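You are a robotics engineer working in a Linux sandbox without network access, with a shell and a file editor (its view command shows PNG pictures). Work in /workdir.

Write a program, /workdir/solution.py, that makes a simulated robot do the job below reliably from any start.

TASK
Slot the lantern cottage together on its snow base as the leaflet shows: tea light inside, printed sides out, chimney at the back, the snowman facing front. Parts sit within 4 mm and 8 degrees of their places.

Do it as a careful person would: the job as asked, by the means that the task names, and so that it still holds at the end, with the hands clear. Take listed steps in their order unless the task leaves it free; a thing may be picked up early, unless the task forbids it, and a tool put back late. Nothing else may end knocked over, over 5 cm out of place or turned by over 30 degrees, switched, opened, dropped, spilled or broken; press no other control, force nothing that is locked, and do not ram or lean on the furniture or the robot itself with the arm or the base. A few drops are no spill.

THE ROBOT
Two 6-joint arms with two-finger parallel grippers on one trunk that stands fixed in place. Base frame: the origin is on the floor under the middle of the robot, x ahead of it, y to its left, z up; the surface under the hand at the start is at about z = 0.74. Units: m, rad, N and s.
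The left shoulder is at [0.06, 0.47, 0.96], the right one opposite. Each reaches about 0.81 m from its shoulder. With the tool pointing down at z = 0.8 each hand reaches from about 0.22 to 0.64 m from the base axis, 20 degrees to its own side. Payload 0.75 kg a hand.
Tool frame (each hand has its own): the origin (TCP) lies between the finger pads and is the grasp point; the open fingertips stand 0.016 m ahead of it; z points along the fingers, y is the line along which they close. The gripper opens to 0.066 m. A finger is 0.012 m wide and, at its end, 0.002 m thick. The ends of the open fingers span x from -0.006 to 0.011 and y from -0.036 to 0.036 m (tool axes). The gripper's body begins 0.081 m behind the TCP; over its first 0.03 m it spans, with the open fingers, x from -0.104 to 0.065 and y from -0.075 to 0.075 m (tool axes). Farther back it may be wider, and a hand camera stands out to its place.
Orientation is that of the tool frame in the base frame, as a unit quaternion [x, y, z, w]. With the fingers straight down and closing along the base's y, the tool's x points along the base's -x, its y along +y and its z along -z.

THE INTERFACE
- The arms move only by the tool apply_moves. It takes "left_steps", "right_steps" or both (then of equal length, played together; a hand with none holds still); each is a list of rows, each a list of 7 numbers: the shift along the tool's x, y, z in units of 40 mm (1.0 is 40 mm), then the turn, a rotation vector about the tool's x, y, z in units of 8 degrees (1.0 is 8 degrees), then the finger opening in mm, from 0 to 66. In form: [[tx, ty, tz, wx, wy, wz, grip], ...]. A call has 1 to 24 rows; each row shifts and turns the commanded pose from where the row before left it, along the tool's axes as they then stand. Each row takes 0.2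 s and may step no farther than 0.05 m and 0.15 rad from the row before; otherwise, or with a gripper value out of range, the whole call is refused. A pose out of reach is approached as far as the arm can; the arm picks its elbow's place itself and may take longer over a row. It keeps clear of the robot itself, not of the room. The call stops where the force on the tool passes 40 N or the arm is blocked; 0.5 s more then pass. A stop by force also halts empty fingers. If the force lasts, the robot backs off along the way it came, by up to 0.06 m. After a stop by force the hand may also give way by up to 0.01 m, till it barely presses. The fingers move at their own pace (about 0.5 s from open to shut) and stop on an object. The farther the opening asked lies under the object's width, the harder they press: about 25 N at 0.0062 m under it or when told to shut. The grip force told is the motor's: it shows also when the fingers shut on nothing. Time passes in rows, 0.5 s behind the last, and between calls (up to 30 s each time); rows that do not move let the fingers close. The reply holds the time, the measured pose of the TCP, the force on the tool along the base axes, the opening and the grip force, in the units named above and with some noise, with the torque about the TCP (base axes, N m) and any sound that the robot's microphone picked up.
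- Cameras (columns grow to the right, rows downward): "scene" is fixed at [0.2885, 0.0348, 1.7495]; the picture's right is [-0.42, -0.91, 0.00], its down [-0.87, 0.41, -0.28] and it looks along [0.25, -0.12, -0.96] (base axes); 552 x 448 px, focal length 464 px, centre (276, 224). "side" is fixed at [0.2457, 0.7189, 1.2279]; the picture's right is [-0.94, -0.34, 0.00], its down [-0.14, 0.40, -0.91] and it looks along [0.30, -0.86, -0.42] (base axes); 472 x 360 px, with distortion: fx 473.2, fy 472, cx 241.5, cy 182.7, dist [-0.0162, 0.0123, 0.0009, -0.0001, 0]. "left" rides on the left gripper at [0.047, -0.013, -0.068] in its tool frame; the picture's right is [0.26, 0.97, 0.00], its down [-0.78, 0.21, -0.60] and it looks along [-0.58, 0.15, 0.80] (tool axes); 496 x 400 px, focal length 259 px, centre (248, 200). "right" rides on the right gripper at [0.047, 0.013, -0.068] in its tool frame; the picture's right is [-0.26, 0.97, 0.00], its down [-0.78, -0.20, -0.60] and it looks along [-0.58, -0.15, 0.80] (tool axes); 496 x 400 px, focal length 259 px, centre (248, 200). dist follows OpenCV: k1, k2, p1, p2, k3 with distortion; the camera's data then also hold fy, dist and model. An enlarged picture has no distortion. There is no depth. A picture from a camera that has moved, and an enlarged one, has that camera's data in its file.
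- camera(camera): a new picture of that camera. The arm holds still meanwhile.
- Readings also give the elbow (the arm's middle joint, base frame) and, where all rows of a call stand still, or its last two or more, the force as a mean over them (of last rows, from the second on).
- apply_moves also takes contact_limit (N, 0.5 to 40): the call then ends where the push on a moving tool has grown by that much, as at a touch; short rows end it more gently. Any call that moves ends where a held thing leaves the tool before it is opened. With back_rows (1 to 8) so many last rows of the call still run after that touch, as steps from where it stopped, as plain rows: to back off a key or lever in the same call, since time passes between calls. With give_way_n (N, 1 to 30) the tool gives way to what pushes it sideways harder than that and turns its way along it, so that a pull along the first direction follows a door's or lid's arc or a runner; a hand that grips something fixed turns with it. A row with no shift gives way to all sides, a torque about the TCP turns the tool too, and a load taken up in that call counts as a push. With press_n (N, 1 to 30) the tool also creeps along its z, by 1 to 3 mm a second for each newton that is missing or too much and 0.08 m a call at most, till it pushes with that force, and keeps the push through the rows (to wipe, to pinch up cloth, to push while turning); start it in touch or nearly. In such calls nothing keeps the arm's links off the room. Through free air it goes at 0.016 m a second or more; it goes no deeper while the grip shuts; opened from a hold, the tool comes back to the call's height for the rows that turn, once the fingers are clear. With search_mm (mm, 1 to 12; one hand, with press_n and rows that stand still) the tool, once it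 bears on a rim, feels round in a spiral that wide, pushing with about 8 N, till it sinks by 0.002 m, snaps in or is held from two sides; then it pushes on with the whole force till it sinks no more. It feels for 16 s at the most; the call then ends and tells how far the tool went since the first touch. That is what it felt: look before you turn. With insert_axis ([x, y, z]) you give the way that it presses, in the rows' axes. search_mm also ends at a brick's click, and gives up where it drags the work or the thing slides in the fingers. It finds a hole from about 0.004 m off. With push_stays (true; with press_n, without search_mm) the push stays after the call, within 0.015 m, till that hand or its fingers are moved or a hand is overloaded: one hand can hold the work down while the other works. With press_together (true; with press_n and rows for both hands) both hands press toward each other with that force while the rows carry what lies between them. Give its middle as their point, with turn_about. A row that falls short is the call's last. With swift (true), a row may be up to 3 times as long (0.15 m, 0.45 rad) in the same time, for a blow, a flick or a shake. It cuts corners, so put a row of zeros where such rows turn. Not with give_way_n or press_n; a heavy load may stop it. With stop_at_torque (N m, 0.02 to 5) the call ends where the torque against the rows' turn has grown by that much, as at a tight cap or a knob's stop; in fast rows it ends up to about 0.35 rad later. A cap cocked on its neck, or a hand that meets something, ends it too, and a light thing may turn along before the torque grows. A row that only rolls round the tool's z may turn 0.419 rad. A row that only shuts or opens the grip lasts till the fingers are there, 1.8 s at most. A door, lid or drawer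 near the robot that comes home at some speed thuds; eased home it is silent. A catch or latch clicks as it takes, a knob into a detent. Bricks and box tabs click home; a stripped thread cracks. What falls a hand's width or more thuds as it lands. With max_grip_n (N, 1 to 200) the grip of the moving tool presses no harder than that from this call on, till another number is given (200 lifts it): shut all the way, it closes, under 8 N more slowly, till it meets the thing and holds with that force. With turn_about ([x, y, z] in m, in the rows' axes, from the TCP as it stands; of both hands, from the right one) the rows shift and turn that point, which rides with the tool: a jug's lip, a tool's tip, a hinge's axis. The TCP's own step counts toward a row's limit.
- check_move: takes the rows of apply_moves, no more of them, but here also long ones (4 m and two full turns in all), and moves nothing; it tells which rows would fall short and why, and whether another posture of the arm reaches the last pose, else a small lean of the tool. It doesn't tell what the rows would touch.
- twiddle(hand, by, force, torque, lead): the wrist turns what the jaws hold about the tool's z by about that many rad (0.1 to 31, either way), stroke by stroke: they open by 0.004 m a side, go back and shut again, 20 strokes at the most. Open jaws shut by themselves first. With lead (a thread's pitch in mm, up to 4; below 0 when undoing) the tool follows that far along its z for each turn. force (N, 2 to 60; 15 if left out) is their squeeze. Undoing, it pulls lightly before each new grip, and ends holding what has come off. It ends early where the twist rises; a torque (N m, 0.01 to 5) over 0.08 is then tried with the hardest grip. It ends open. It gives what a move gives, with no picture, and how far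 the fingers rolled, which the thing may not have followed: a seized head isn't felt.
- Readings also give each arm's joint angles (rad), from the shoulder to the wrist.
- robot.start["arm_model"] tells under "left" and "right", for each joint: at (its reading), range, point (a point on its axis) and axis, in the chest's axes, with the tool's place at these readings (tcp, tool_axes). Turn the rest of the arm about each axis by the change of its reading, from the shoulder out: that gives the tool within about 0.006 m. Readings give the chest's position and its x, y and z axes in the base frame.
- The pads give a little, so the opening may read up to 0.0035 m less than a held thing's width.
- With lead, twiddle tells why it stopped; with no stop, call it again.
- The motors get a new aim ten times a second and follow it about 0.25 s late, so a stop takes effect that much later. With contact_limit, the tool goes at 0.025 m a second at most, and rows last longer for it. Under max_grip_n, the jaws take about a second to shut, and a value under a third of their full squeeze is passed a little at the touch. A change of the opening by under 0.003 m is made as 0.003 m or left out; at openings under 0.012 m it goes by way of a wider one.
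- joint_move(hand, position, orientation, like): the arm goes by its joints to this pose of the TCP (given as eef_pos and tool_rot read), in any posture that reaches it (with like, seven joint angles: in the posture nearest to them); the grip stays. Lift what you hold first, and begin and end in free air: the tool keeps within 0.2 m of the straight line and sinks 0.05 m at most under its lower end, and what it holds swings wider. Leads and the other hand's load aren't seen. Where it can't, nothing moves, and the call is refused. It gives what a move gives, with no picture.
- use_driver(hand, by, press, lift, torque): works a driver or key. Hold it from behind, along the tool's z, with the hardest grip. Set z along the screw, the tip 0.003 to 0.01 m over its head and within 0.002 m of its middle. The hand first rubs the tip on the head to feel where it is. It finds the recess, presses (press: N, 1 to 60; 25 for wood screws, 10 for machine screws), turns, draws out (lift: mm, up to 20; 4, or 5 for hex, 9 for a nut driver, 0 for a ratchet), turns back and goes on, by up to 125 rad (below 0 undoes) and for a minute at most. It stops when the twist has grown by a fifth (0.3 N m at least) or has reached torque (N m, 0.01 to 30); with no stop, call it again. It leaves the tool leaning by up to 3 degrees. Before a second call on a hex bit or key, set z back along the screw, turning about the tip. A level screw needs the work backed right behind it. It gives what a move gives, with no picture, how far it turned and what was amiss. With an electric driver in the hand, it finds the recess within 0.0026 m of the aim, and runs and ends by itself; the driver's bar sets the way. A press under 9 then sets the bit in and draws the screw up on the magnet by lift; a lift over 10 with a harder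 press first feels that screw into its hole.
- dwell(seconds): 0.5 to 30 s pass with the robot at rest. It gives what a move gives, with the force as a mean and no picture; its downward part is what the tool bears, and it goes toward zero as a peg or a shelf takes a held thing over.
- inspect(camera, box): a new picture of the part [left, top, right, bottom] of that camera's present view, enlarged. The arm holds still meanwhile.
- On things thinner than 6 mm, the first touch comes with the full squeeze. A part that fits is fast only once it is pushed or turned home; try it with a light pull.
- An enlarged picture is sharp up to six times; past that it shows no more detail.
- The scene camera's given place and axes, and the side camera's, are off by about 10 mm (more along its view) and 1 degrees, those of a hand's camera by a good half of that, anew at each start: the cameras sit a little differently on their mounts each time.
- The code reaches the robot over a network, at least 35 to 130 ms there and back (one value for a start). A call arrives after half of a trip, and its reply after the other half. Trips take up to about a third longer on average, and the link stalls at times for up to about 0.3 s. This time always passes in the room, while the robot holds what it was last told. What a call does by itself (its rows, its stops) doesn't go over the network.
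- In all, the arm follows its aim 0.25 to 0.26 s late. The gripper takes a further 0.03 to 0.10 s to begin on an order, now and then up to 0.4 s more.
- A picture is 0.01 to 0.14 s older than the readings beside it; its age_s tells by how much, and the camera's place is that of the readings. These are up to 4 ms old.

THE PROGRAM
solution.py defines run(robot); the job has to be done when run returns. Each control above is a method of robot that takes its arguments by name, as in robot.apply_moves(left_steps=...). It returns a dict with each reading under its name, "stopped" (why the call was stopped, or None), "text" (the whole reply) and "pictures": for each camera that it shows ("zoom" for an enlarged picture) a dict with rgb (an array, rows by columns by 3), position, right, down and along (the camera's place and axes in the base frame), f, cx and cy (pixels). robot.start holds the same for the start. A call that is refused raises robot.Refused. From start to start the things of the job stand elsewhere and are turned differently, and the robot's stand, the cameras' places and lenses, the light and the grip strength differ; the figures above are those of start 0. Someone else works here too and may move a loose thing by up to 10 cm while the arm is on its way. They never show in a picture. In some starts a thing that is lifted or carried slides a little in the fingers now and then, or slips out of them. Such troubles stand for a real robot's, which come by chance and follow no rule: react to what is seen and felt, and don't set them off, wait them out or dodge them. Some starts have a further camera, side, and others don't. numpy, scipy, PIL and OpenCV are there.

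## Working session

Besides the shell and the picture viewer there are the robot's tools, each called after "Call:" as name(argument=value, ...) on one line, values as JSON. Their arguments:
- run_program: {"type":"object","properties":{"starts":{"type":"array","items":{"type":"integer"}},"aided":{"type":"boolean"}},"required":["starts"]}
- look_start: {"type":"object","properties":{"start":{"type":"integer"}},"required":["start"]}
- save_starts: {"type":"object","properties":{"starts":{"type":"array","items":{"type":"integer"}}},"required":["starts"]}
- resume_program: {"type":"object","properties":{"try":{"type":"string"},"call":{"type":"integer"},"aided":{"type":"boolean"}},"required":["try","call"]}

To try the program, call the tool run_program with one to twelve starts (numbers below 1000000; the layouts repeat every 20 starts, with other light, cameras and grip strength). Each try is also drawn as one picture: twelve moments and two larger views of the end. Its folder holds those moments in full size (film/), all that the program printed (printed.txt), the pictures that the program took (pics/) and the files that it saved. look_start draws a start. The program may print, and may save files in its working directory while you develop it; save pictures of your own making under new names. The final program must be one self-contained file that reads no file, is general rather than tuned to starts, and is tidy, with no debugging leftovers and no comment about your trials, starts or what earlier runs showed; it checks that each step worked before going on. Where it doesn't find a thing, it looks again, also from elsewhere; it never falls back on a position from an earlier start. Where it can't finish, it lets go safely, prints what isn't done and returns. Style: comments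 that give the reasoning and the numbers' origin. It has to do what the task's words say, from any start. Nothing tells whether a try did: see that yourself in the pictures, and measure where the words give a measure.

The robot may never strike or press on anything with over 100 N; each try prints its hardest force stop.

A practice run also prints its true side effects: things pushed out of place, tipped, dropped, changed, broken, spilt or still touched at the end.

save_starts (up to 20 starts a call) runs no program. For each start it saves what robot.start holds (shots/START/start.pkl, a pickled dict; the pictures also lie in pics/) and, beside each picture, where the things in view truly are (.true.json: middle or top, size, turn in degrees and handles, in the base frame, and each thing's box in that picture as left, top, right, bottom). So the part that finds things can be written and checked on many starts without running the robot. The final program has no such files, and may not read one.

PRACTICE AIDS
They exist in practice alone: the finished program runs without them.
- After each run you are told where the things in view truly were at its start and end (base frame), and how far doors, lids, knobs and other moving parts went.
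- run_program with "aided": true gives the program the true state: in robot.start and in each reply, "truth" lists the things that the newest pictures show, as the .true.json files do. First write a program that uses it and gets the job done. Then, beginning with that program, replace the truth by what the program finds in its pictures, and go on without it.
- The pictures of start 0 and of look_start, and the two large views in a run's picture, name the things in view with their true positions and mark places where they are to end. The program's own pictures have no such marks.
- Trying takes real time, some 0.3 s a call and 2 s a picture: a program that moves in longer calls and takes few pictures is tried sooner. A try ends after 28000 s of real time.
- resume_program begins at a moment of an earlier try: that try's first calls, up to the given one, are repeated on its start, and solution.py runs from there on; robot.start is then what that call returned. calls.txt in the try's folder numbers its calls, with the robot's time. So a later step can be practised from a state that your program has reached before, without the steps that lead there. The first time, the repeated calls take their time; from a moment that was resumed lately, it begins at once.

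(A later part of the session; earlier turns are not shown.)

Call:
run_program(starts=[1020,1021,1023,1024,1025,1026,1028,1030,1031,1036,1038,1042], aided=true)

```text
start 1020: the program ran to its end; ended at 773 s after 402 calls; force stops 0; side effects: none; picture: runs/039_start1020/film.png
truly, at the start (base frame, m): back gable middle [0.65, 0.245, 0.807], turned -90.0 degrees; door gable middle [0.65, 0.14, 0.807], turned -90.0 degrees; side wall middle [0.57, 0.245, 0.788], turned -90.0 degrees; side wall middle [0.57, 0.15, 0.788], turned -90.0 degrees; tall fir foot middle [0.65, -0.225, 0.786], turned -90.0 degrees; tall fir top middle [0.65, -0.32, 0.801], turned -90.0 degrees; short fir foot middle [0.57, -0.225, 0.78], turned -90.0 degrees; short fir top middle [0.57, -0.32, 0.791], turned -90.0 degrees; picket fence middle [0.48, -0.23, 0.774], turned -90.0 degrees; snowman middle [0.48, -0.32, 0.783], turned -90.0 degrees; battery tea light middle [0.45, 0.127, 0.767], turned 114.0 degrees; snowy roof middle [0.441, 0.217, 0.775], turned 172.0 degrees; chimney middle [0.445, -0.11, 0.768], turned -90.0 degrees; blue project board middle [0.55, -0.04, 0.751], turned -90.0 degrees; snow base middle [0.57, -0.04, 0.759], turned -90.0 degrees
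truly, at the end (base frame, m): back gable middle [0.612, -0.043, 0.809], turned 91.0 degrees; door gable middle [0.549, -0.044, 0.809], turned -89.0 degrees; side wall middle [0.58, -0.004, 0.79], turned -179.0 degrees; side wall middle [0.581, -0.084, 0.79], turned 1.0 degrees; tall fir foot middle [0.579, 0.044, 0.788], turned -89.0 degrees; tall fir top middle [0.578, 0.044, 0.812], turned -179.0 degrees; short fir foot middle [0.572, -0.132, 0.782], turned -89.0 degrees; short fir top middle [0.572, -0.133, 0.802], turned 1.0 degrees; picket fence middle [0.5, 0.015, 0.776], turned -89.0 degrees; snowman middle [0.504, -0.1, 0.785], turned -89.0 degrees; battery tea light middle [0.581, -0.044, 0.781], turned 98.0 degrees; snowy roof middle [0.579, -0.044, 0.849], turned -89.0 degrees; chimney middle [0.603, -0.044, 0.885], turned -89.0 degrees
c343 DRAW snowman 1 True True; c365 DRAW fence 1 True True; c402 PRINT The cottage is built.
{'apply_moves': 1624, 'camera': 165, 'inspect': 44} placed 13 real 2250 cpu 220 sim 772 calls 402 pics 122

start 1021: the program ran to its end; ended at 756 s after 395 calls; force stops 0; side effects: none; picture: runs/039_start1021/film.png
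truly, at the start (base frame, m): back gable middle [0.5, 0.245, 0.807], turned -90.0 degrees; door gable middle [0.5, 0.14, 0.807], turned -90.0 degrees; side wall middle [0.42, 0.245, 0.788], turned -90.0 degrees; side wall middle [0.42, 0.15, 0.788], turned -90.0 degrees; tall fir foot middle [0.5, -0.225, 0.786], turned -90.0 degrees; tall fir top middle [0.5, -0.32, 0.801], turned -90.0 degrees; short fir foot middle [0.42, -0.225, 0.78], turned -90.0 degrees; short fir top middle [0.42, -0.32, 0.791], turned -90.0 degrees; picket fence middle [0.33, -0.23, 0.774], turned -90.0 degrees; snowman middle [0.33, -0.32, 0.783], turned -90.0 degrees; battery tea light middle [0.302, 0.137, 0.767], turned -130.0 degrees; snowy roof middle [0.32, 0.23, 0.78], turned -90.0 degrees; chimney middle [0.317, -0.126, 0.764], turned 28.0 degrees; snow base middle [0.42, -0.04, 0.759], turned -90.0 degrees; blue project board middle [0.4, -0.04, 0.751], turned -90.0 degrees; leaflet middle [0.697, -0.025, 0.873], turned -84.0 degrees
truly, at the end (base frame, m): back gable middle [0.459, -0.039, 0.809], turned 90.0 degrees; door gable middle [0.396, -0.039, 0.809], turned -90.0 degrees; side wall middle [0.428, 0.001, 0.79], turned -180.0 degrees; side wall middle [0.428, -0.08, 0.79], turned 0.0 degrees; tall fir foot middle [0.427, 0.049, 0.788], turned -90.0 degrees; tall fir top middle [0.427, 0.048, 0.812], turned 0.0 degrees; short fir foot middle [0.418, -0.127, 0.782], turned -90.0 degrees; short fir top middle [0.418, -0.127, 0.802], turned 0.0 degrees; picket fence middle [0.348, 0.021, 0.776], turned -90.0 degrees; snowman middle [0.351, -0.094, 0.785], turned -90.0 degrees; battery tea light middle [0.428, -0.04, 0.781], turned -114.0 degrees; snowy roof middle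 [0.426, -0.039, 0.849], turned -90.0 degrees; chimney middle [0.45, -0.039, 0.885], turned 90.0 degrees; folded red t-shirt middle [0.395, 0.655, 0.771], turned -89.0 degrees; folded red t-shirt middle [0.405, 0.659, 0.75], turned -91.0 degrees
c333 DRAW snowman 1 True True; c359 DRAW fence 1 True True; c395 PRINT The cottage is built.
{'apply_moves': 1575, 'camera': 159, 'inspect': 44} placed 13 real 2168 cpu 195 sim 756 calls 395 pics 115

start 1023: the program ran to its end; ended at 667 s after 341 calls; force stops 3, the hardest at 40 N; side effects: lc snowman is still touched; picture: runs/039_start1023/film.png
truly, at the start (base frame, m): back gable middle [0.6, 0.245, 0.807], turned -90.0 degrees; door gable middle [0.6, 0.14, 0.807], turned -90.0 degrees; side wall middle [0.52, 0.245, 0.788], turned -90.0 degrees; side wall middle [0.52, 0.15, 0.788], turned -90.0 degrees; tall fir foot middle [0.6, -0.225, 0.786], turned -90.0 degrees; tall fir top middle [0.6, -0.32, 0.801], turned -90.0 degrees; short fir foot middle [0.52, -0.225, 0.78], turned -90.0 degrees; short fir top middle [0.52, -0.32, 0.791], turned -90.0 degrees; picket fence middle [0.43, -0.23, 0.774], turned -90.0 degrees; snowman middle [0.43, -0.32, 0.783], turned -90.0 degrees; battery tea light middle [0.413, 0.14, 0.767], turned -139.0 degrees; snowy roof middle [0.349, 0.234, 0.778], turned 99.0 degrees; chimney middle [0.395, -0.11, 0.768], turned -90.0 degrees; snow base middle [0.52, -0.04, 0.759], turned -90.0 degrees; blue project board middle [0.5, -0.04, 0.751], turned -90.0 degrees
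truly, at the end (base frame, m): back gable middle [0.48, -0.208, 0.809], turned 83.0 degrees; door gable middle [0.418, -0.199, 0.809], turned -97.0 degrees; side wall middle [0.454, -0.164, 0.79], turned 173.0 degrees; side wall middle [0.444, -0.244, 0.79], turned -7.0 degrees; tall fir foot middle [0.46, -0.117, 0.788], turned -97.0 degrees; tall fir top middle [0.46, -0.117, 0.812], turned -13.0 degrees; short fir foot middle [0.428, -0.29, 0.782], turned -97.0 degrees; short fir top middle [0.428, -0.29, 0.802], turned -7.0 degrees; picket fence middle [0.312, -0.378, 0.774], turned -97.0 degrees; snowman middle [0.304, -0.468, 0.783], turned -96.0 degrees; battery tea light middle [0.448, -0.204, 0.781], turned -149.0 degrees; snowy roof middle [0.45, -0.204, 0.849], turned -98.0 degrees; chimney middle [0.474, -0.207, 0.885], turned 172.0 degrees; blue project board middle [0.405, -0.198, 0.751], turned -97.0 degrees; snow base middle [0.424, -0.2, 0.759], turned -97.0 degrees; folded red t-shirt middle [0.495, 0.655, 0.771], turned -89.0 degrees
 no clear way for the right arm; c341 PRINT snowman: there is no clear way for the right arm; c341 travel TROUBLE there is no clear way for the right arm; c341 PRINT snowman: there is no clear way for the right arm; c341 travel TROUBLE there is no clear way for the right arm; c341 PRINT snowman: there is no clear way for the right arm; c341 PRINT Giving up: the snowman doesn't get to its place; c341 travel TROUBLE there is no clear way for the right arm; c341 PRINT While winding up: there is no clear way for the right arm; c341 travel TROUBLE there is no clear way for the right arm; c341 PRINT While winding up: there is no clear way for the right arm; c341 PRINT Not in place: snowman, fence.
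{'apply_moves': 1463, 'camera': 132, 'inspect': 34} placed 11 real 2097 cpu 230 sim 667 calls 341 pics 99

start 1024: the program ran to its end; ended at 873 s after 472 calls; force stops 0; side effects: none; picture: runs/039_start1024/film.png
truly, at the start (base frame, m): back gable middle [0.55, 0.245, 0.807], turned -90.0 degrees; door gable middle [0.55, 0.14, 0.807], turned -90.0 degrees; side wall middle [0.47, 0.245, 0.788], turned -90.0 degrees; side wall middle [0.47, 0.15, 0.788], turned -90.0 degrees; tall fir foot middle [0.55, -0.225, 0.786], turned -90.0 degrees; tall fir top middle [0.55, -0.32, 0.801], turned -90.0 degrees; short fir foot middle [0.47, -0.225, 0.78], turned -90.0 degrees; short fir top middle [0.47, -0.32, 0.791], turned -90.0 degrees; picket fence middle [0.38, -0.23, 0.774], turned -90.0 degrees; snowman middle [0.38, -0.32, 0.783], turned -90.0 degrees; battery tea light middle [0.365, 0.125, 0.767], turned 90.0 degrees; snowy roof middle [0.322, 0.227, 0.775], turned -30.0 degrees; chimney middle [0.345, -0.11, 0.768], turned -90.0 degrees; snow base middle [0.47, -0.04, 0.759], turned -90.0 degrees; blue project board middle [0.45, -0.04, 0.751], turned -90.0 degrees; leaflet middle [0.729, 0.04, 0.873], turned -86.0 degrees
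truly, at the end (base frame, m): back gable middle [0.517, -0.038, 0.809], turned 91.0 degrees; door gable middle [0.454, -0.039, 0.809], turned -89.0 degrees; side wall middle [0.485, 0.002, 0.79], turned -179.0 degrees; side wall middle [0.486, -0.079, 0.79], turned 1.0 degrees; tall fir foot middle [0.484, 0.049, 0.788], turned -89.0 degrees; tall fir top middle [0.484, 0.049, 0.812], turned 1.0 degrees; short fir foot middle [0.477, -0.127, 0.782], turned -90.0 degrees; short fir top middle [0.477, -0.127, 0.802], turned 1.0 degrees; picket fence middle [0.405, 0.02, 0.776], turned -90.0 degrees; snowman middle [0.409, -0.094, 0.785], turned -89.0 degrees; battery tea light middle [0.486, -0.039, 0.781], turned 75.0 degrees; snowy roof middle [0.485, -0.039, 0.849], turned -89.0 degrees; chimney middle [0.509, -0.038, 0.885], turned 1.0 degrees
c472 PRINT The cottage is built.
{'apply_moves': 1794, 'camera': 189, 'inspect': 63} placed 13 real 2486 cpu 228 sim 873 calls 472 pics 140

start 1025: the program ran to its end; ended at 718 s after 385 calls; force stops 0; side effects: none; picture: runs/039_start1025/film.png
truly, at the start (base frame, m): back gable middle [0.55, 0.245, 0.807], turned -90.0 degrees; door gable middle [0.55, 0.14, 0.807], turned -90.0 degrees; side wall middle [0.47, 0.245, 0.788], turned -90.0 degrees; side wall middle [0.47, 0.15, 0.788], turned -90.0 degrees; tall fir foot middle [0.55, -0.225, 0.786], turned -90.0 degrees; tall fir top middle [0.55, -0.32, 0.801], turned -90.0 degrees; short fir foot middle [0.47, -0.225, 0.78], turned -90.0 degrees; short fir top middle [0.47, -0.32, 0.791], turned -90.0 degrees; picket fence middle [0.38, -0.23, 0.774], turned -90.0 degrees; snowman middle [0.38, -0.32, 0.783], turned -90.0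 degrees; battery tea light middle [0.365, 0.125, 0.767], turned 90.0 degrees; snowy roof middle [0.361, 0.226, 0.78], turned -112.0 degrees; chimney middle [0.345, -0.11, 0.768], turned -90.0 degrees; snow base middle [0.47, -0.04, 0.759], turned -90.0 degrees; blue project board middle [0.45, -0.04, 0.751], turned -90.0 degrees; leaflet middle [0.732, 0.01, 0.873], turned -95.0 degrees
truly, at the end (base frame, m): back gable middle [0.516, -0.044, 0.809], turned 90.0 degrees; door gable middle [0.453, -0.044, 0.809], turned -90.0 degrees; side wall middle [0.485, -0.004, 0.79], turned 180.0 degrees; side wall middle [0.485, -0.085, 0.79], turned 0.0 degrees; tall fir foot middle [0.485, 0.043, 0.788], turned -90.0 degrees; tall fir top middle [0.485, 0.044, 0.812], turned 1.0 degrees; short fir foot middle [0.475, -0.132, 0.782], turned -90.0 degrees; short fir top middle [0.475, -0.132, 0.802], turned 0.0 degrees; picket fence middle [0.405, 0.016, 0.776], turned -90.0 degrees; snowman middle [0.408, -0.1, 0.785], turned -90.0 degrees; battery tea light middle [0.485, -0.045, 0.781], turned 160.0 degrees; snowy roof middle [0.484, -0.044, 0.849], turned -90.0 degrees; chimney middle [0.507, -0.044, 0.885], turned -90.0 degrees; folded red t-shirt middle [0.455, 0.659, 0.75], turned -91.0 degrees
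c385 PRINT The cottage is built.
{'apply_moves': 1511, 'camera': 152, 'inspect': 44} placed 13 real 2150 cpu 207 sim 717 calls 385 pics 115

start 1026: the program ran to its end; ended at 800 s after 435 calls; force stops 0; side effects: none; picture: runs/039_start1026/film.png
truly, at the start (base frame, m): back gable middle [0.55, 0.245, 0.807], turned -90.0 degrees; door gable middle [0.55, 0.14, 0.807], turned -90.0 degrees; side wall middle [0.47, 0.245, 0.788], turned -90.0 degrees; side wall middle [0.47, 0.15, 0.788], turned -90.0 degrees; tall fir foot middle [0.55, -0.225, 0.786], turned -90.0 degrees; tall fir top middle [0.55, -0.32, 0.801], turned -90.0 degrees; short fir foot middle [0.47, -0.225, 0.78], turned -90.0 degrees; short fir top middle [0.47, -0.32, 0.791], turned -90.0 degrees; picket fence middle [0.38, -0.23, 0.774], turned -90.0 degrees; snowman middle [0.38, -0.32, 0.783], turned -90.0 degrees; battery tea light middle [0.365, 0.125, 0.767], turned 90.0 degrees; snowy roof middle [0.4, 0.237, 0.78], turned -105.0 degrees; chimney middle [0.345, -0.11, 0.768], turned -90.0 degrees; snow base middle [0.47, -0.04, 0.759], turned -90.0 degrees; blue project board middle [0.45, -0.04, 0.751], turned -90.0 degrees
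truly, at the end (base frame, m): back gable middle [0.511, -0.045, 0.809], turned 90.0 degrees; door gable middle [0.449, -0.046, 0.809], turned -90.0 degrees; side wall middle [0.48, -0.005, 0.79], turned -179.0 degrees; side wall middle [0.48, -0.084, 0.791], turned 0.0 degrees; tall fir foot middle [0.48, 0.043, 0.788], turned -90.0 degrees; tall fir top middle [0.48, 0.043, 0.812], turned 0.0 degrees; short fir foot middle [0.47, -0.134, 0.782], turned -90.0 degrees; short fir top middle [0.471, -0.134, 0.802], turned 0.0 degrees; picket fence middle [0.4, 0.014, 0.776], turned -90.0 degrees; snowman middle [0.403, -0.101, 0.785], turned -90.0 degrees; battery tea light middle [0.48, -0.045, 0.781], turned 136.0 degrees; snowy roof middle [0.479, -0.046, 0.849], turned -89.0 degrees; chimney middle [0.503, -0.045, 0.885], turned 1.0 degrees; folded red t-shirt middle [0.445, 0.655, 0.771], turned -89.0 degrees; folded red t-shirt middle [0.455, 0.66, 0.75], turned -91.0 degrees
c435 PRINT The cottage is built.
{'apply_moves': 1630, 'camera': 165, 'inspect': 50} placed 13 real 2269 cpu 209 sim 799 calls 435 pics 125

start 1028: the program ran to its end; ended at 739 s after 403 calls; force stops 0; side effects: none; picture: runs/039_start1028/film.png
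truly, at the start (base frame, m): back gable middle [0.55, 0.245, 0.807], turned -90.0 degrees; door gable middle [0.55, 0.14, 0.807], turned -90.0 degrees; side wall middle [0.47, 0.245, 0.788], turned -90.0 degrees; side wall middle [0.47, 0.15, 0.788], turned -90.0 degrees; tall fir foot middle [0.55, -0.225, 0.786], turned -90.0 degrees; tall fir top middle [0.55, -0.32, 0.801], turned -90.0 degrees; short fir foot middle [0.47, -0.225, 0.78], turned -90.0 degrees; short fir top middle [0.47, -0.32, 0.791], turned -90.0 degrees; picket fence middle [0.38, -0.23, 0.774], turned -90.0 degrees; snowman middle [0.38, -0.32, 0.783], turned -90.0 degrees; battery tea light middle [0.383, 0.122, 0.767], turned -103.0 degrees; snowy roof middle [0.37, 0.23, 0.78], turned -90.0 degrees; chimney middle [0.345, -0.11, 0.768], turned -90.0 degrees; snow base middle [0.47, -0.04, 0.759], turned -90.0 degrees; blue project board middle [0.45, -0.04, 0.751], turned -90.0 degrees
truly, at the end (base frame, m): back gable middle [0.514, -0.041, 0.809], turned 91.0 degrees; door gable middle [0.451, -0.042, 0.809], turned -89.0 degrees; side wall middle [0.482, -0.001, 0.79], turned -179.0 degrees; side wall middle [0.483, -0.082, 0.79], turned 1.0 degrees; tall fir foot middle [0.482, 0.047, 0.788], turned -89.0 degrees; tall fir top middle [0.482, 0.047, 0.812], turned 1.0 degrees; short fir foot middle [0.474, -0.129, 0.782], turned -89.0 degrees; short fir top middle [0.474, -0.129, 0.802], turned 1.0 degrees; picket fence middle [0.402, 0.018, 0.776], turned -90.0 degrees; snowman middle [0.406, -0.097, 0.785], turned -89.0 degrees; battery tea light middle [0.483, -0.041, 0.781], turned -111.0 degrees; snowy roof middle [0.483, -0.041, 0.849], turned -89.0 degrees; chimney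 middle [0.507, -0.041, 0.885], turned 2.0 degrees; folded red t-shirt middle [0.445, 0.655, 0.771], turned -89.0 degrees; folded red t-shirt middle [0.455, 0.659, 0.75], turned -91.0 degrees
c403 PRINT The cottage is built.
{'apply_moves': 1605, 'camera': 153, 'inspect': 48} placed 13 real 2182 cpu 189 sim 738 calls 403 pics 119

start 1030: the program ran to its end; ended at 752 s after 400 calls; force stops 0; side effects: none; picture: runs/039_start1030/film.png
truly, at the start (base frame, m): back gable middle [0.55, 0.145, 0.807], turned -90.0 degrees; door gable middle [0.55, 0.04, 0.807], turned -90.0 degrees; side wall middle [0.47, 0.145, 0.788], turned -90.0 degrees; side wall middle [0.47, 0.05, 0.788], turned -90.0 degrees; tall fir foot middle [0.55, -0.325, 0.786], turned -90.0 degrees; tall fir top middle [0.55, -0.42, 0.801], turned -90.0 degrees; short fir foot middle [0.47, -0.325, 0.78], turned -90.0 degrees; short fir top middle [0.47, -0.42, 0.791], turned -90.0 degrees; picket fence middle [0.38, -0.33, 0.774], turned -90.0 degrees; snowman middle [0.38, -0.42, 0.783], turned -90.0 degrees; battery tea light middle [0.365, 0.025, 0.767], turned 90.0 degrees; snowy roof middle [0.322, 0.128, 0.78], turned -131.0 degrees; chimney middle [0.345, -0.21, 0.768], turned -90.0 degrees; snow base middle [0.47, -0.14, 0.759], turned -90.0 degrees; blue project board middle [0.45, -0.14, 0.751], turned -90.0 degrees; leaflet middle [0.732, -0.175, 0.873], turned -90.0 degrees
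truly, at the end (base frame, m): back gable middle [0.513, -0.139, 0.809], turned 90.0 degrees; door gable middle [0.45, -0.14, 0.809], turned -90.0 degrees; side wall middle [0.481, -0.099, 0.79], turned -179.0 degrees; side wall middle [0.482, -0.18, 0.79], turned 0.0 degrees; tall fir foot middle [0.482, -0.051, 0.788], turned -90.0 degrees; tall fir top middle [0.482, -0.051, 0.812], turned 1.0 degrees; short fir foot middle [0.473, -0.228, 0.782], turned -90.0 degrees; short fir top middle [0.473, -0.228, 0.802], turned 0.0 degrees; picket fence middle [0.402, -0.08, 0.776], turned -90.0 degrees; snowman middle [0.405, -0.195, 0.785], turned -90.0 degrees; battery tea light middle [0.483, -0.14, 0.781], turned 167.0 degrees; snowy roof middle [0.482, -0.139, 0.849], turned -90.0 degrees; chimney middle [0.506, -0.139, 0.885], turned -89.0 degrees; folded red t-shirt middle [0.445, 0.555, 0.771], turned -89.0 degrees; blue project board middle [0.437, -0.14, 0.751], turned -90.0 degrees; snow base middle [0.457, -0.14, 0.759], turned -90.0 degrees
c343 DRAW snowman 1 True True; c363 DRAW fence 1 True True; c400 PRINT The cottage is built.
{'apply_moves': 1590, 'camera': 151, 'inspect': 39} placed 13 real 2190 cpu 202 sim 751 calls 400 pics 117

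start 1031: the program ran to its end; ended at 865 s after 474 calls; force stops 0; side effects: none; picture: runs/039_start1031/film.png
truly, at the start (base frame, m): back gable middle [0.55, 0.245, 0.807], turned -90.0 degrees; door gable middle [0.55, 0.14, 0.807], turned -90.0 degrees; side wall middle [0.47, 0.245, 0.788], turned -90.0 degrees; side wall middle [0.47, 0.15, 0.788], turned -90.0 degrees; tall fir foot middle [0.55, -0.225, 0.786], turned -90.0 degrees; tall fir top middle [0.55, -0.32, 0.801], turned -90.0 degrees; short fir foot middle [0.47, -0.225, 0.78], turned -90.0 degrees; short fir top middle [0.47, -0.32, 0.791], turned -90.0 degrees; picket fence middle [0.38, -0.23, 0.774], turned -90.0 degrees; snowman middle [0.38, -0.32, 0.783], turned -90.0 degrees; battery tea light middle [0.365, 0.125, 0.767], turned 90.0 degrees; snowy roof middle [0.37, 0.23, 0.78], turned -90.0 degrees; chimney middle [0.336, -0.148, 0.758], turned -176.0 degrees; snow base middle [0.47, -0.04, 0.759], turned -90.0 degrees; blue project board middle [0.45, -0.04, 0.751], turned -90.0 degrees; leaflet middle [0.715, 0.019, 0.873], turned -87.0 degrees
truly, at the end (base frame, m): back gable middle [0.513, -0.04, 0.809], turned 89.0 degrees; door gable middle [0.45, -0.04, 0.809], turned -91.0 degrees; side wall middle [0.482, 0.0, 0.79], turned 179.0 degrees; side wall middle [0.481, -0.081, 0.79], turned -1.0 degrees; tall fir foot middle [0.482, 0.048, 0.788], turned -91.0 degrees; tall fir top middle [0.482, 0.048, 0.812], turned -1.0 degrees; short fir foot middle [0.47, -0.128, 0.782], turned -91.0 degrees; short fir top middle [0.47, -0.129, 0.802], turned -2.0 degrees; picket fence middle [0.402, 0.021, 0.776], turned -91.0 degrees; snowman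 middle [0.404, -0.094, 0.785], turned -91.0 degrees; battery tea light middle [0.482, -0.041, 0.781], turned 77.0 degrees; snowy roof middle [0.48, -0.04, 0.849], turned -91.0 degrees; chimney middle [0.504, -0.04, 0.885], turned 179.0 degrees
c474 PRINT The cottage is built.
{'apply_moves': 1760, 'camera': 166, 'inspect': 49} placed 13 real 2406 cpu 224 sim 864 calls 474 pics 134

start 1036: the program ran to its end; ended at 741 s after 400 calls; force stops 0; side effects: none; picture: runs/039_start1036/film.png
truly, at the start (base frame, m): back gable middle [0.55, 0.195, 0.807], turned -90.0 degrees; door gable middle [0.55, 0.09, 0.807], turned -90.0 degrees; side wall middle [0.47, 0.195, 0.788], turned -90.0 degrees; side wall middle [0.47, 0.1, 0.788], turned -90.0 degrees; tall fir foot middle [0.55, -0.275, 0.786], turned -90.0 degrees; tall fir top middle [0.55, -0.37, 0.801], turned -90.0 degrees; short fir foot middle [0.47, -0.275, 0.78], turned -90.0 degrees; short fir top middle [0.47, -0.37, 0.791], turned -90.0 degrees; picket fence middle [0.38, -0.28, 0.774], turned -90.0 degrees; snowman middle [0.38, -0.37, 0.783], turned -90.0 degrees; battery tea light middle [0.365, 0.075, 0.767], turned 90.0 degrees; snowy roof middle [0.317, -0.034, 0.78], turned 73.0 degrees; chimney middle [0.345, -0.16, 0.768], turned -90.0 degrees; snow base middle [0.47, -0.09, 0.759], turned -90.0 degrees; blue project board middle [0.45, -0.09, 0.751], turned -90.0 degrees
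truly, at the end (base frame, m): back gable middle [0.509, -0.093, 0.809], turned 91.0 degrees; door gable middle [0.447, -0.094, 0.809], turned -89.0 degrees; side wall middle [0.478, -0.053, 0.79], turned -179.0 degrees; side wall middle [0.479, -0.134, 0.79], turned 1.0 degrees; tall fir foot middle [0.477, -0.006, 0.788], turned -89.0 degrees; tall fir top middle [0.477, -0.006, 0.812], turned 1.0 degrees; short fir foot middle [0.469, -0.182, 0.782], turned -89.0 degrees; short fir top middle [0.469, -0.182, 0.802], turned 1.0 degrees; picket fence middle [0.398, -0.035, 0.776], turned -89.0 degrees; snowman middle [0.402, -0.15, 0.785], turned -89.0 degrees; battery tea light middle [0.479, -0.094, 0.781], turned 134.0 degrees; snowy roof middle [0.477, -0.094, 0.849], turned -89.0 degrees; chimney middle [0.501, -0.093, 0.885], turned -179.0 degrees; folded red t-shirt middle [0.445, 0.605, 0.771], turned -89.0 degrees; folded red t-shirt middle [0.455, 0.609, 0.75], turned -91.0 degrees; blue project board middle [0.433, -0.094, 0.751], turned -89.0 degrees
c343 DRAW snowman 1 True True; c363 DRAW fence 1 True True; c400 PRINT The cottage is built.
{'apply_moves': 1545, 'camera': 155, 'inspect': 45} placed 13 real 2183 cpu 209 sim 741 calls 400 pics 121

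start 1038: the program ran to its end; ended at 803 s after 427 calls; force stops 0; side effects: none; picture: runs/039_start1038/film.png
truly, at the start (base frame, m): back gable middle [0.6, 0.245, 0.807], turned -90.0 degrees; door gable middle [0.6, 0.14, 0.807], turned -90.0 degrees; side wall middle [0.52, 0.245, 0.788], turned -90.0 degrees; side wall middle [0.52, 0.15, 0.788], turned -90.0 degrees; tall fir foot middle [0.6, -0.225, 0.786], turned -90.0 degrees; tall fir top middle [0.6, -0.32, 0.801], turned -90.0 degrees; short fir foot middle [0.52, -0.225, 0.78], turned -90.0 degrees; short fir top middle [0.52, -0.32, 0.791], turned -90.0 degrees; picket fence middle [0.43, -0.23, 0.774], turned -90.0 degrees; snowman middle [0.43, -0.32, 0.783], turned -90.0 degrees; battery tea light middle [0.409, 0.131, 0.767], turned -119.0 degrees; snowy roof middle [0.42, 0.23, 0.78], turned -90.0 degrees; chimney middle [0.348, -0.126, 0.752], turned -14.0 degrees; snow base middle [0.52, -0.04, 0.759], turned -90.0 degrees; blue project board middle [0.5, -0.04, 0.751], turned -90.0 degrees
truly, at the end (base frame, m): back gable middle [0.565, -0.034, 0.809], turned 93.0 degrees; door gable middle [0.502, -0.037, 0.809], turned -87.0 degrees; side wall middle [0.532, 0.005, 0.79], turned -177.0 degrees; side wall middle [0.535, -0.076, 0.79], turned 3.0 degrees; tall fir foot middle [0.53, 0.052, 0.788], turned -87.0 degrees; tall fir top middle [0.529, 0.052, 0.812], turned 3.0 degrees; short fir foot middle [0.528, -0.123, 0.782], turned -88.0 degrees; short fir top middle [0.528, -0.123, 0.802], turned 2.0 degrees; picket fence middle [0.451, 0.021, 0.776], turned -87.0 degrees; snowman middle [0.46, -0.093, 0.785], turned -87.0 degrees; battery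 tea light middle [0.534, -0.036, 0.781], turned -136.0 degrees; snowy roof middle [0.532, -0.035, 0.849], turned -87.0 degrees; chimney middle [0.556, -0.034, 0.885], turned -87.0 degrees; folded red t-shirt middle [0.495, 0.655, 0.771], turned -89.0 degrees
c369 DRAW snowman 1 True True; c389 DRAW fence 1 True True; c427 PRINT The cottage is built.
{'apply_moves': 1643, 'camera': 161, 'inspect': 49} placed 13 real 2301 cpu 217 sim 802 calls 427 pics 125

start 1042: the program ran to its end; ended at 810 s after 419 calls; force stops 0; side effects: none; picture: runs/039_start1042/film.png
truly, at the start (base frame, m): back gable middle [0.55, 0.195, 0.807], turned -90.0 degrees; door gable middle [0.55, 0.09, 0.807], turned -90.0 degrees; side wall middle [0.47, 0.195, 0.788], turned -90.0 degrees; side wall middle [0.47, 0.1, 0.788], turned -90.0 degrees; tall fir foot middle [0.55, -0.275, 0.786], turned -90.0 degrees; tall fir top middle [0.55, -0.37, 0.801], turned -90.0 degrees; short fir foot middle [0.47, -0.275, 0.78], turned -90.0 degrees; short fir top middle [0.47, -0.37, 0.791], turned -90.0 degrees; picket fence middle [0.38, -0.28, 0.774], turned -90.0 degrees; snowman middle [0.38, -0.37, 0.783], turned -90.0 degrees; battery tea light middle [0.365, 0.075, 0.767], turned 90.0 degrees; snowy roof middle [0.37, 0.18, 0.78], turned -90.0 degrees; chimney middle [0.29, -0.15, 0.754], turned 92.0 degrees; snow base middle [0.47, -0.09, 0.759], turned -90.0 degrees; blue project board middle [0.45, -0.09, 0.751], turned -90.0 degrees
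truly, at the end (base frame, m): back gable middle [0.511, -0.094, 0.809], turned 90.0 degrees; door gable middle [0.448, -0.094, 0.809], turned -90.0 degrees; side wall middle [0.48, -0.054, 0.79], turned 180.0 degrees; side wall middle [0.479, -0.135, 0.79], turned 0.0 degrees; tall fir foot middle [0.48, -0.006, 0.788], turned -90.0 degrees; tall fir top middle [0.48, -0.006, 0.812], turned 0.0 degrees; short fir foot middle [0.469, -0.182, 0.782], turned -90.0 degrees; short fir top middle [0.469, -0.182, 0.802], turned 0.0 degrees; picket fence middle [0.4, -0.033, 0.776], turned -90.0 degrees; snowman middle [0.402, -0.149, 0.785], turned -91.0 degrees; battery tea light middle [0.479, -0.095, 0.781], turned 77.0 degrees; snowy roof middle [0.479, -0.094, 0.849], turned -90.0 degrees; chimney middle [0.503, -0.094, 0.885], turned -1.0 degrees; blue project board middle [0.434, -0.094, 0.751], turned -90.0 degrees; snow base middle [0.454, -0.094, 0.759], turned -90.0 degrees
c361 DRAW snowman 1 True True; c383 DRAW fence 1 True True; c419 PRINT The cottage is built.
{'apply_moves': 1648, 'camera': 158, 'inspect': 46} placed 13 real 2311 cpu 220 sim 810 calls 419 pics 126
```

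```bash
cd /workdir; ls runs | tail -15; wc -l dev/*.py | tail -30; ls runs/039_start1023; wc -l runs/039_start1023/trace.txt; cat dev/hooks.py
```

```text
039_start1028
039_start1030
039_start1031
039_start1036
039_start1038
039_start1042
mock0_
mock11_
mock13_
mock16_
mock17_
mock18_
mock1_
mock2_
mock7_
    17 dev/lifts.py
    65 dev/mock.py
     8 dev/mont.py
    17 dev/old_p3.py
     5 dev/ov.py
    74 dev/p1_geom.py
    81 dev/p2_shape.py
   164 dev/p3_model.py
   345 dev/p4_vision.py
    44 dev/p5_link.py
   323 dev/p6_arm.py
   445 dev/p7_scene.py
   431 dev/p8_skills.py
   281 dev/p9_job.py
    13 dev/plot.py
   113 dev/pm.py
     9 dev/reg.py
    21 dev/regs.py
    16 dev/revs.py
    16 dev/seats.py
    15 dev/show.py
    21 dev/slips.py
    10 dev/tru.py
    45 dev/x1.py
    30 dev/x2.py
    33 dev/x3.py
   224 dev/x4.py
    49 dev/x5.py
    30 dev/x6.py
  3461 total
calls.txt
film
film.png
log.pkl
pics
printed.txt
solution.py
trace.txt
456 runs/039_start1023/trace.txt

# ===== development hooks =====
import pickle, copy, traceback, time, os, builtins
np.set_printoptions(precision=1,suppress=True,linewidth=200)
TIMES={}; LOG=[]; CALLS=[0]; NOW=[0]; TR=[]; BRIEF=[]; JOB=[None]; TRUTH=[None]
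def tr(*a): TR.append(' '.join(map(str,a)))
def brief(*a): tr('***',*a); BRIEF.append(f'c{CALLS[0]} '+' '.join(map(str,a)))
def _overlay(pic,fit):
    im=np.ascontiguousarray(pic.rgb).copy()
    for m in fit.matches:
        if 1:
            uv=pic.traced(*m[:3])[1]; miss=fit.misses(*m[:4])[2]
            for u,e,s in zip(uv,miss,m[4]):
                cv2.circle(im,tuple(np.rint(u).astype(int)),1,(0,255,0) if abs(e)<1.5 and s>.25 else (255,0,255),-1)
    return im
def _state(scene):
    return dict(reck=copy.deepcopy(scene.reckoner.__dict__),base=scene.base.pose.copy(),
      parts={n:(p.pose.copy(),p.parent.name if p.parent else None,p.known,p.placed,p.spread.copy()) for n,p in scene.parts.items()},
      arms={a.side:dict(joints=a.joints.copy(),hand=a.hand.pose.copy(),mount=a.camera.pose.copy(),opening=a.opening,aim=a.aim.copy(),sag=a.sag.copy(),grip=a.grip,reading=a.reading.copy()) for a in scene.rig.arms})
_Fit=Fit; LAST=[None]
class Fit(_Fit):
    def __init__(s,*a,**k): _Fit.__init__(s,*a,**k); LAST[0]=s
def _log(scene,arm,picture,st,im,**k):
    LOG.append(dict(side=arm.side,pic=dict(rgb=picture.rgb,f=picture.f,cx=picture.centre[0]+.5,cy=picture.centre[1]+.5),state=st,after=_state(scene),overlay=im,call=CALLS[0],truth=TRUTH[0],home=JOB[0].rig.home if JOB[0] else None,**k)); return len(LOG)-1
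_reg=Scene.register
def _register(self,arm,picture,unsure=(),tries=2):
    st=_state(self); before=arm.hand.pose.copy(); ok=_reg(self,arm,picture,unsure,tries); f=LAST[0]
    i=_log(self,arm,picture,st,_overlay(picture,f),ok=ok,blunt=[n for n,p in self.parts.items() if p in unsure])
    fx=[b for b in self.things() if not b.rides_on(arm.hand)]
    tr(f'  #{i} c{CALLS[0]} {arm.side[0]} z{picture.f/259.2:.1f}','ok' if ok else 'FAIL','%.2f/%d'%f.support(fx),'dh',to_six(inverse(before)@arm.hand.pose))
    if not ok and tries>1: brief('regfail',i)
    return ok
Scene.register=_register
_meas=Scene.measure
def _measure(self,picture,arm,part,guesses,spread):
    if LOG[-1]['pic']['rgb'] is not picture.rgb:
        i=_log(self,arm,picture,_state(self),np.ascontiguousarray(picture.rgb).copy()); tr(f'  #{i} c{CALLS[0]} {arm.side[0]} z{picture.f/259.2:.1f}')
    elif not TR[-1].startswith('  #'): tr('  #')
    before=part.pose.copy(); r=_meas(self,picture,arm,part,guesses,spread); e=LOG[-1]
    e['measure']=dict(part=part.name,guesses=guesses,spread=spread); e['after']=_state(self)
    for b,pl,w,s in picture.marks(self.bodies(arm)):
        if b is part:
            _,uv,nm=picture.traced(b,pl,w); off,sc=picture.seek(uv,nm,s,3)
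            for u,o,q in zip(uv,off,sc): cv2.circle(e['overlay'],tuple(np.rint(u).astype(int)),1,(0,255,255) if abs(o)<1.5 and q>.25 else (255,128,0),-1)
    TR[-1]+=' | '+part.name+' %.2f/%d '%(r[0]/max(r[1],1),r[0])+('' if r[0] else f'(of {r[1]}) ')+str(to_six(inverse(before)@part.pose))
    return r
Scene.measure=_measure
_search=Scene.search
def _search2(self,picture,arm,part):
    st=_state(self); r=_search(self,picture,arm,part); im=np.ascontiguousarray(picture.rgb).copy()
    if r:
        for b,pl,w,s in picture.marks(self.bodies(arm)):
            if b is part:
                for u in picture.traced(b,pl,w)[1]: cv2.circle(im,tuple(np.rint(u).astype(int)),1,(255,255,0),-1)
    i=_log(self,arm,picture,st,im); tr(f'  #{i} c{CALLS[0]} search',part.name,r,apply(part.pose,part.middle),part.pose[:3,2].round(2).tolist(),round(heading(part.pose[:3,0]))); return r
Scene.search=_search2
def _trace(cls,name,show=lambda s,a,r:'',before=None):
    old=getattr(cls,name)
    def new(self,*a,**k):
        if before: tr(f'{name} c{CALLS[0]} t{NOW[0]:.0f}',before(self,a))
        try: r=old(self,*a,**k)
        except Trouble as e:
            if not hasattr(e,'told'): e.told=1; brief(name,'TROUBLE',e)
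            raise
        if show: tr(f'  {name} c{CALLS[0]}',show(self,a,r))
        return r
    setattr(cls,name,new)
_upd=Arm.update
def _upd2(s,r): _upd(s,r); s.force=np.array(r[s.side+'_contact_force'])
Arm.update=_upd2
_settle=Arm.settle
def _settle2(s,point,place,*a,**k):
    ms=[]; f=s.aim_at
    def g(*x,**y): f(*x,**y); ms.append(place-apply(s.hand.pose,point))
    s.aim_at=g
    try: r=_settle(s,point,place,*a,**k)
    finally: del s.aim_at
    tr(f'  settle c{CALLS[0]}',r,*ms); return r
Arm.settle=_settle2
_trace(Arm,'sink',lambda s,a,r:f'{a[1]:.1f} -> {apply(s.hand.pose,a[0])} F {s.force}')
_trace(Arm,'dip',lambda s,a,r:f'{a[1]:.1f} -> {apply(s.hand.pose,a[0])} F {s.force}')
_trace(Arm,'set_grip',lambda s,a,r:f'{s.side[0]} {a[0]} -> {s.opening:.1f}')
_trace(Hands,'travel',lambda s,a,r:f'{a[0].side[0]} to {a[1][:3,3]} err {gap_between(a[1],a[0].hand.pose)} t{NOW[0]:.0f}')
_trace(Hands,'grasp',None,lambda s,a:a[1].name+' lean %.0f'%(np.arccos(-(a[1].world()@a[2])[2,2])/DEG))
_trace(Hands,'seat',None,lambda s,a:a[1].name+f' {a[2].world()[:3,3]}')
_trace(Hands,'set_down',None,lambda s,a:a[1].name+f' {a[2][:3,3]}')
_trace(Hands,'let_go',None,lambda s,a:f'err {a[1].error()}')
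_trace(Hands,'feel_depth',lambda s,a,r:f'{a[1].pose[:3,3]}',lambda s,a:f'{a[1].pose[:3,3]}')
_trace(Hands,'find',None,lambda s,a:a[0].name)
_trace(Hands,'slide',lambda s,a,r:f'board {to_six(s.rig.reckoner.board)}',lambda s,a:f'{to_six(a[0])}')
_trace(Scene,'calibrate',lambda s,a,r:f'{r} {a[0].camera.pose[:3,3]}')
_trace(Part,'sits',lambda s,a,r:f'{s.name} {r} {s.error()}')
_trace(Job,'review',lambda s,a,r:f'{r}',lambda s,a:'')
_trace(Hands,'recover',None,lambda s,a:f'{a[0].name} lost={a[1]}')
_draw=Hands.draw_out; PROVOKED=set()
def _draw2(s,arm,part):
    line=arm.line; start=arm.hand.pose.copy(); n=[0]; strive=arm.strive
    provoke=PROVOKE and int(s.rig.robot.start['left_eef_pos'][0]*1e4)%2==0 and part.name in('snowman','fence') and part.name not in PROVOKED
    def line2(goal,*a,**k):
        n[0]+=1
        if provoke and n[0]==1: PROVOKED.add(part.name); p=part.world()[:3,3]; sg=1 if part.name=='fence' else -1; tilt=shift(*p)@turn(Y_AXIS,7*sg)@shift(*-p); a=line(tilt@start,3); return a+line(shift(z=30)@tilt@start,8,a[-1])[1:]
        return line(goal,*a,**k)
    def strive2(path):
        strive(path); tr(f'  draw c{CALLS[0]}',gap_between(start,arm.hand.pose),arm.force)
    arm.line=line2; arm.strive=strive2
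    try: r=_draw(s,arm,part)
    finally: del arm.line,arm.strive
    if n[0]>1 or provoke: brief('DRAW',part.name,n[0],r,provoke)
    return r
Hands.draw_out=_draw2
PROVOKE=True
_build=Job.build
def _build2(s):
    try: _build(s)
    except Exception: tr(traceback.format_exc()); raise
Job.build=_build2
_trace(Job,'locate_board',lambda s,a,r:f'{to_six(s.rig.reckoner.board)}')
_snap=Scene.snap
def _snap2(self,arm,*a,**k):
    p=_snap(self,arm,*a,**k); return p
def print(*a): brief('PRINT',*a)
_init=Job.__init__
def _init2(s,*a): _init(s,*a); JOB[0]=s
Job.__init__=_init2
class Counted:
    def __init__(s,robot): s._r=robot; s.start=robot.start; s.Refused=robot.Refused
    def __getattr__(s,n):
        f=getattr(s._r,n)
        def g(**k):
            CALLS[0]+=1; t=time.time(); r=f(**k); TIMES[n]=TIMES.get(n,0)+time.time()-t; NOW[0]=r.get('t',NOW[0])
            if NOW[0]>1150 and n=='camera': raise RuntimeError('time cap')
            if r.get('truth'): TRUTH[0]=r['truth']
            if r.get('stopped'): brief('STOPPED',r['stopped'])
            snd=[l for l in r['text'].split('\n') if 'sound' in l.lower() or 'heard' in l.lower()]
            if snd: brief('SOUND',snd)
            return r
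        return g
_run=run
def run(robot):
    t=time.time(); t0=time.process_time()
    try: _run(Counted(robot))
    except Exception as e:
        tr(traceback.format_exc()); brief('EXC',repr(e))
        try:
            for c in ('left','right','scene'): robot.camera(camera=c)
        except Exception: pass
    pickle.dump(LOG,open('log.pkl','wb')); open('trace.txt','w').write('\n'.join(TR)+'\n')
    builtins.print('; '.join(BRIEF)[-700:])
    builtins.print({k:int(v) for k,v in TIMES.items()},'placed',sum(p.placed for p in JOB[0].parts.values()),'real',int(time.time()-t),'cpu',int(time.process_time()-t0),'sim',int(NOW[0]),'calls',CALLS[0],'pics',len(LOG))
```

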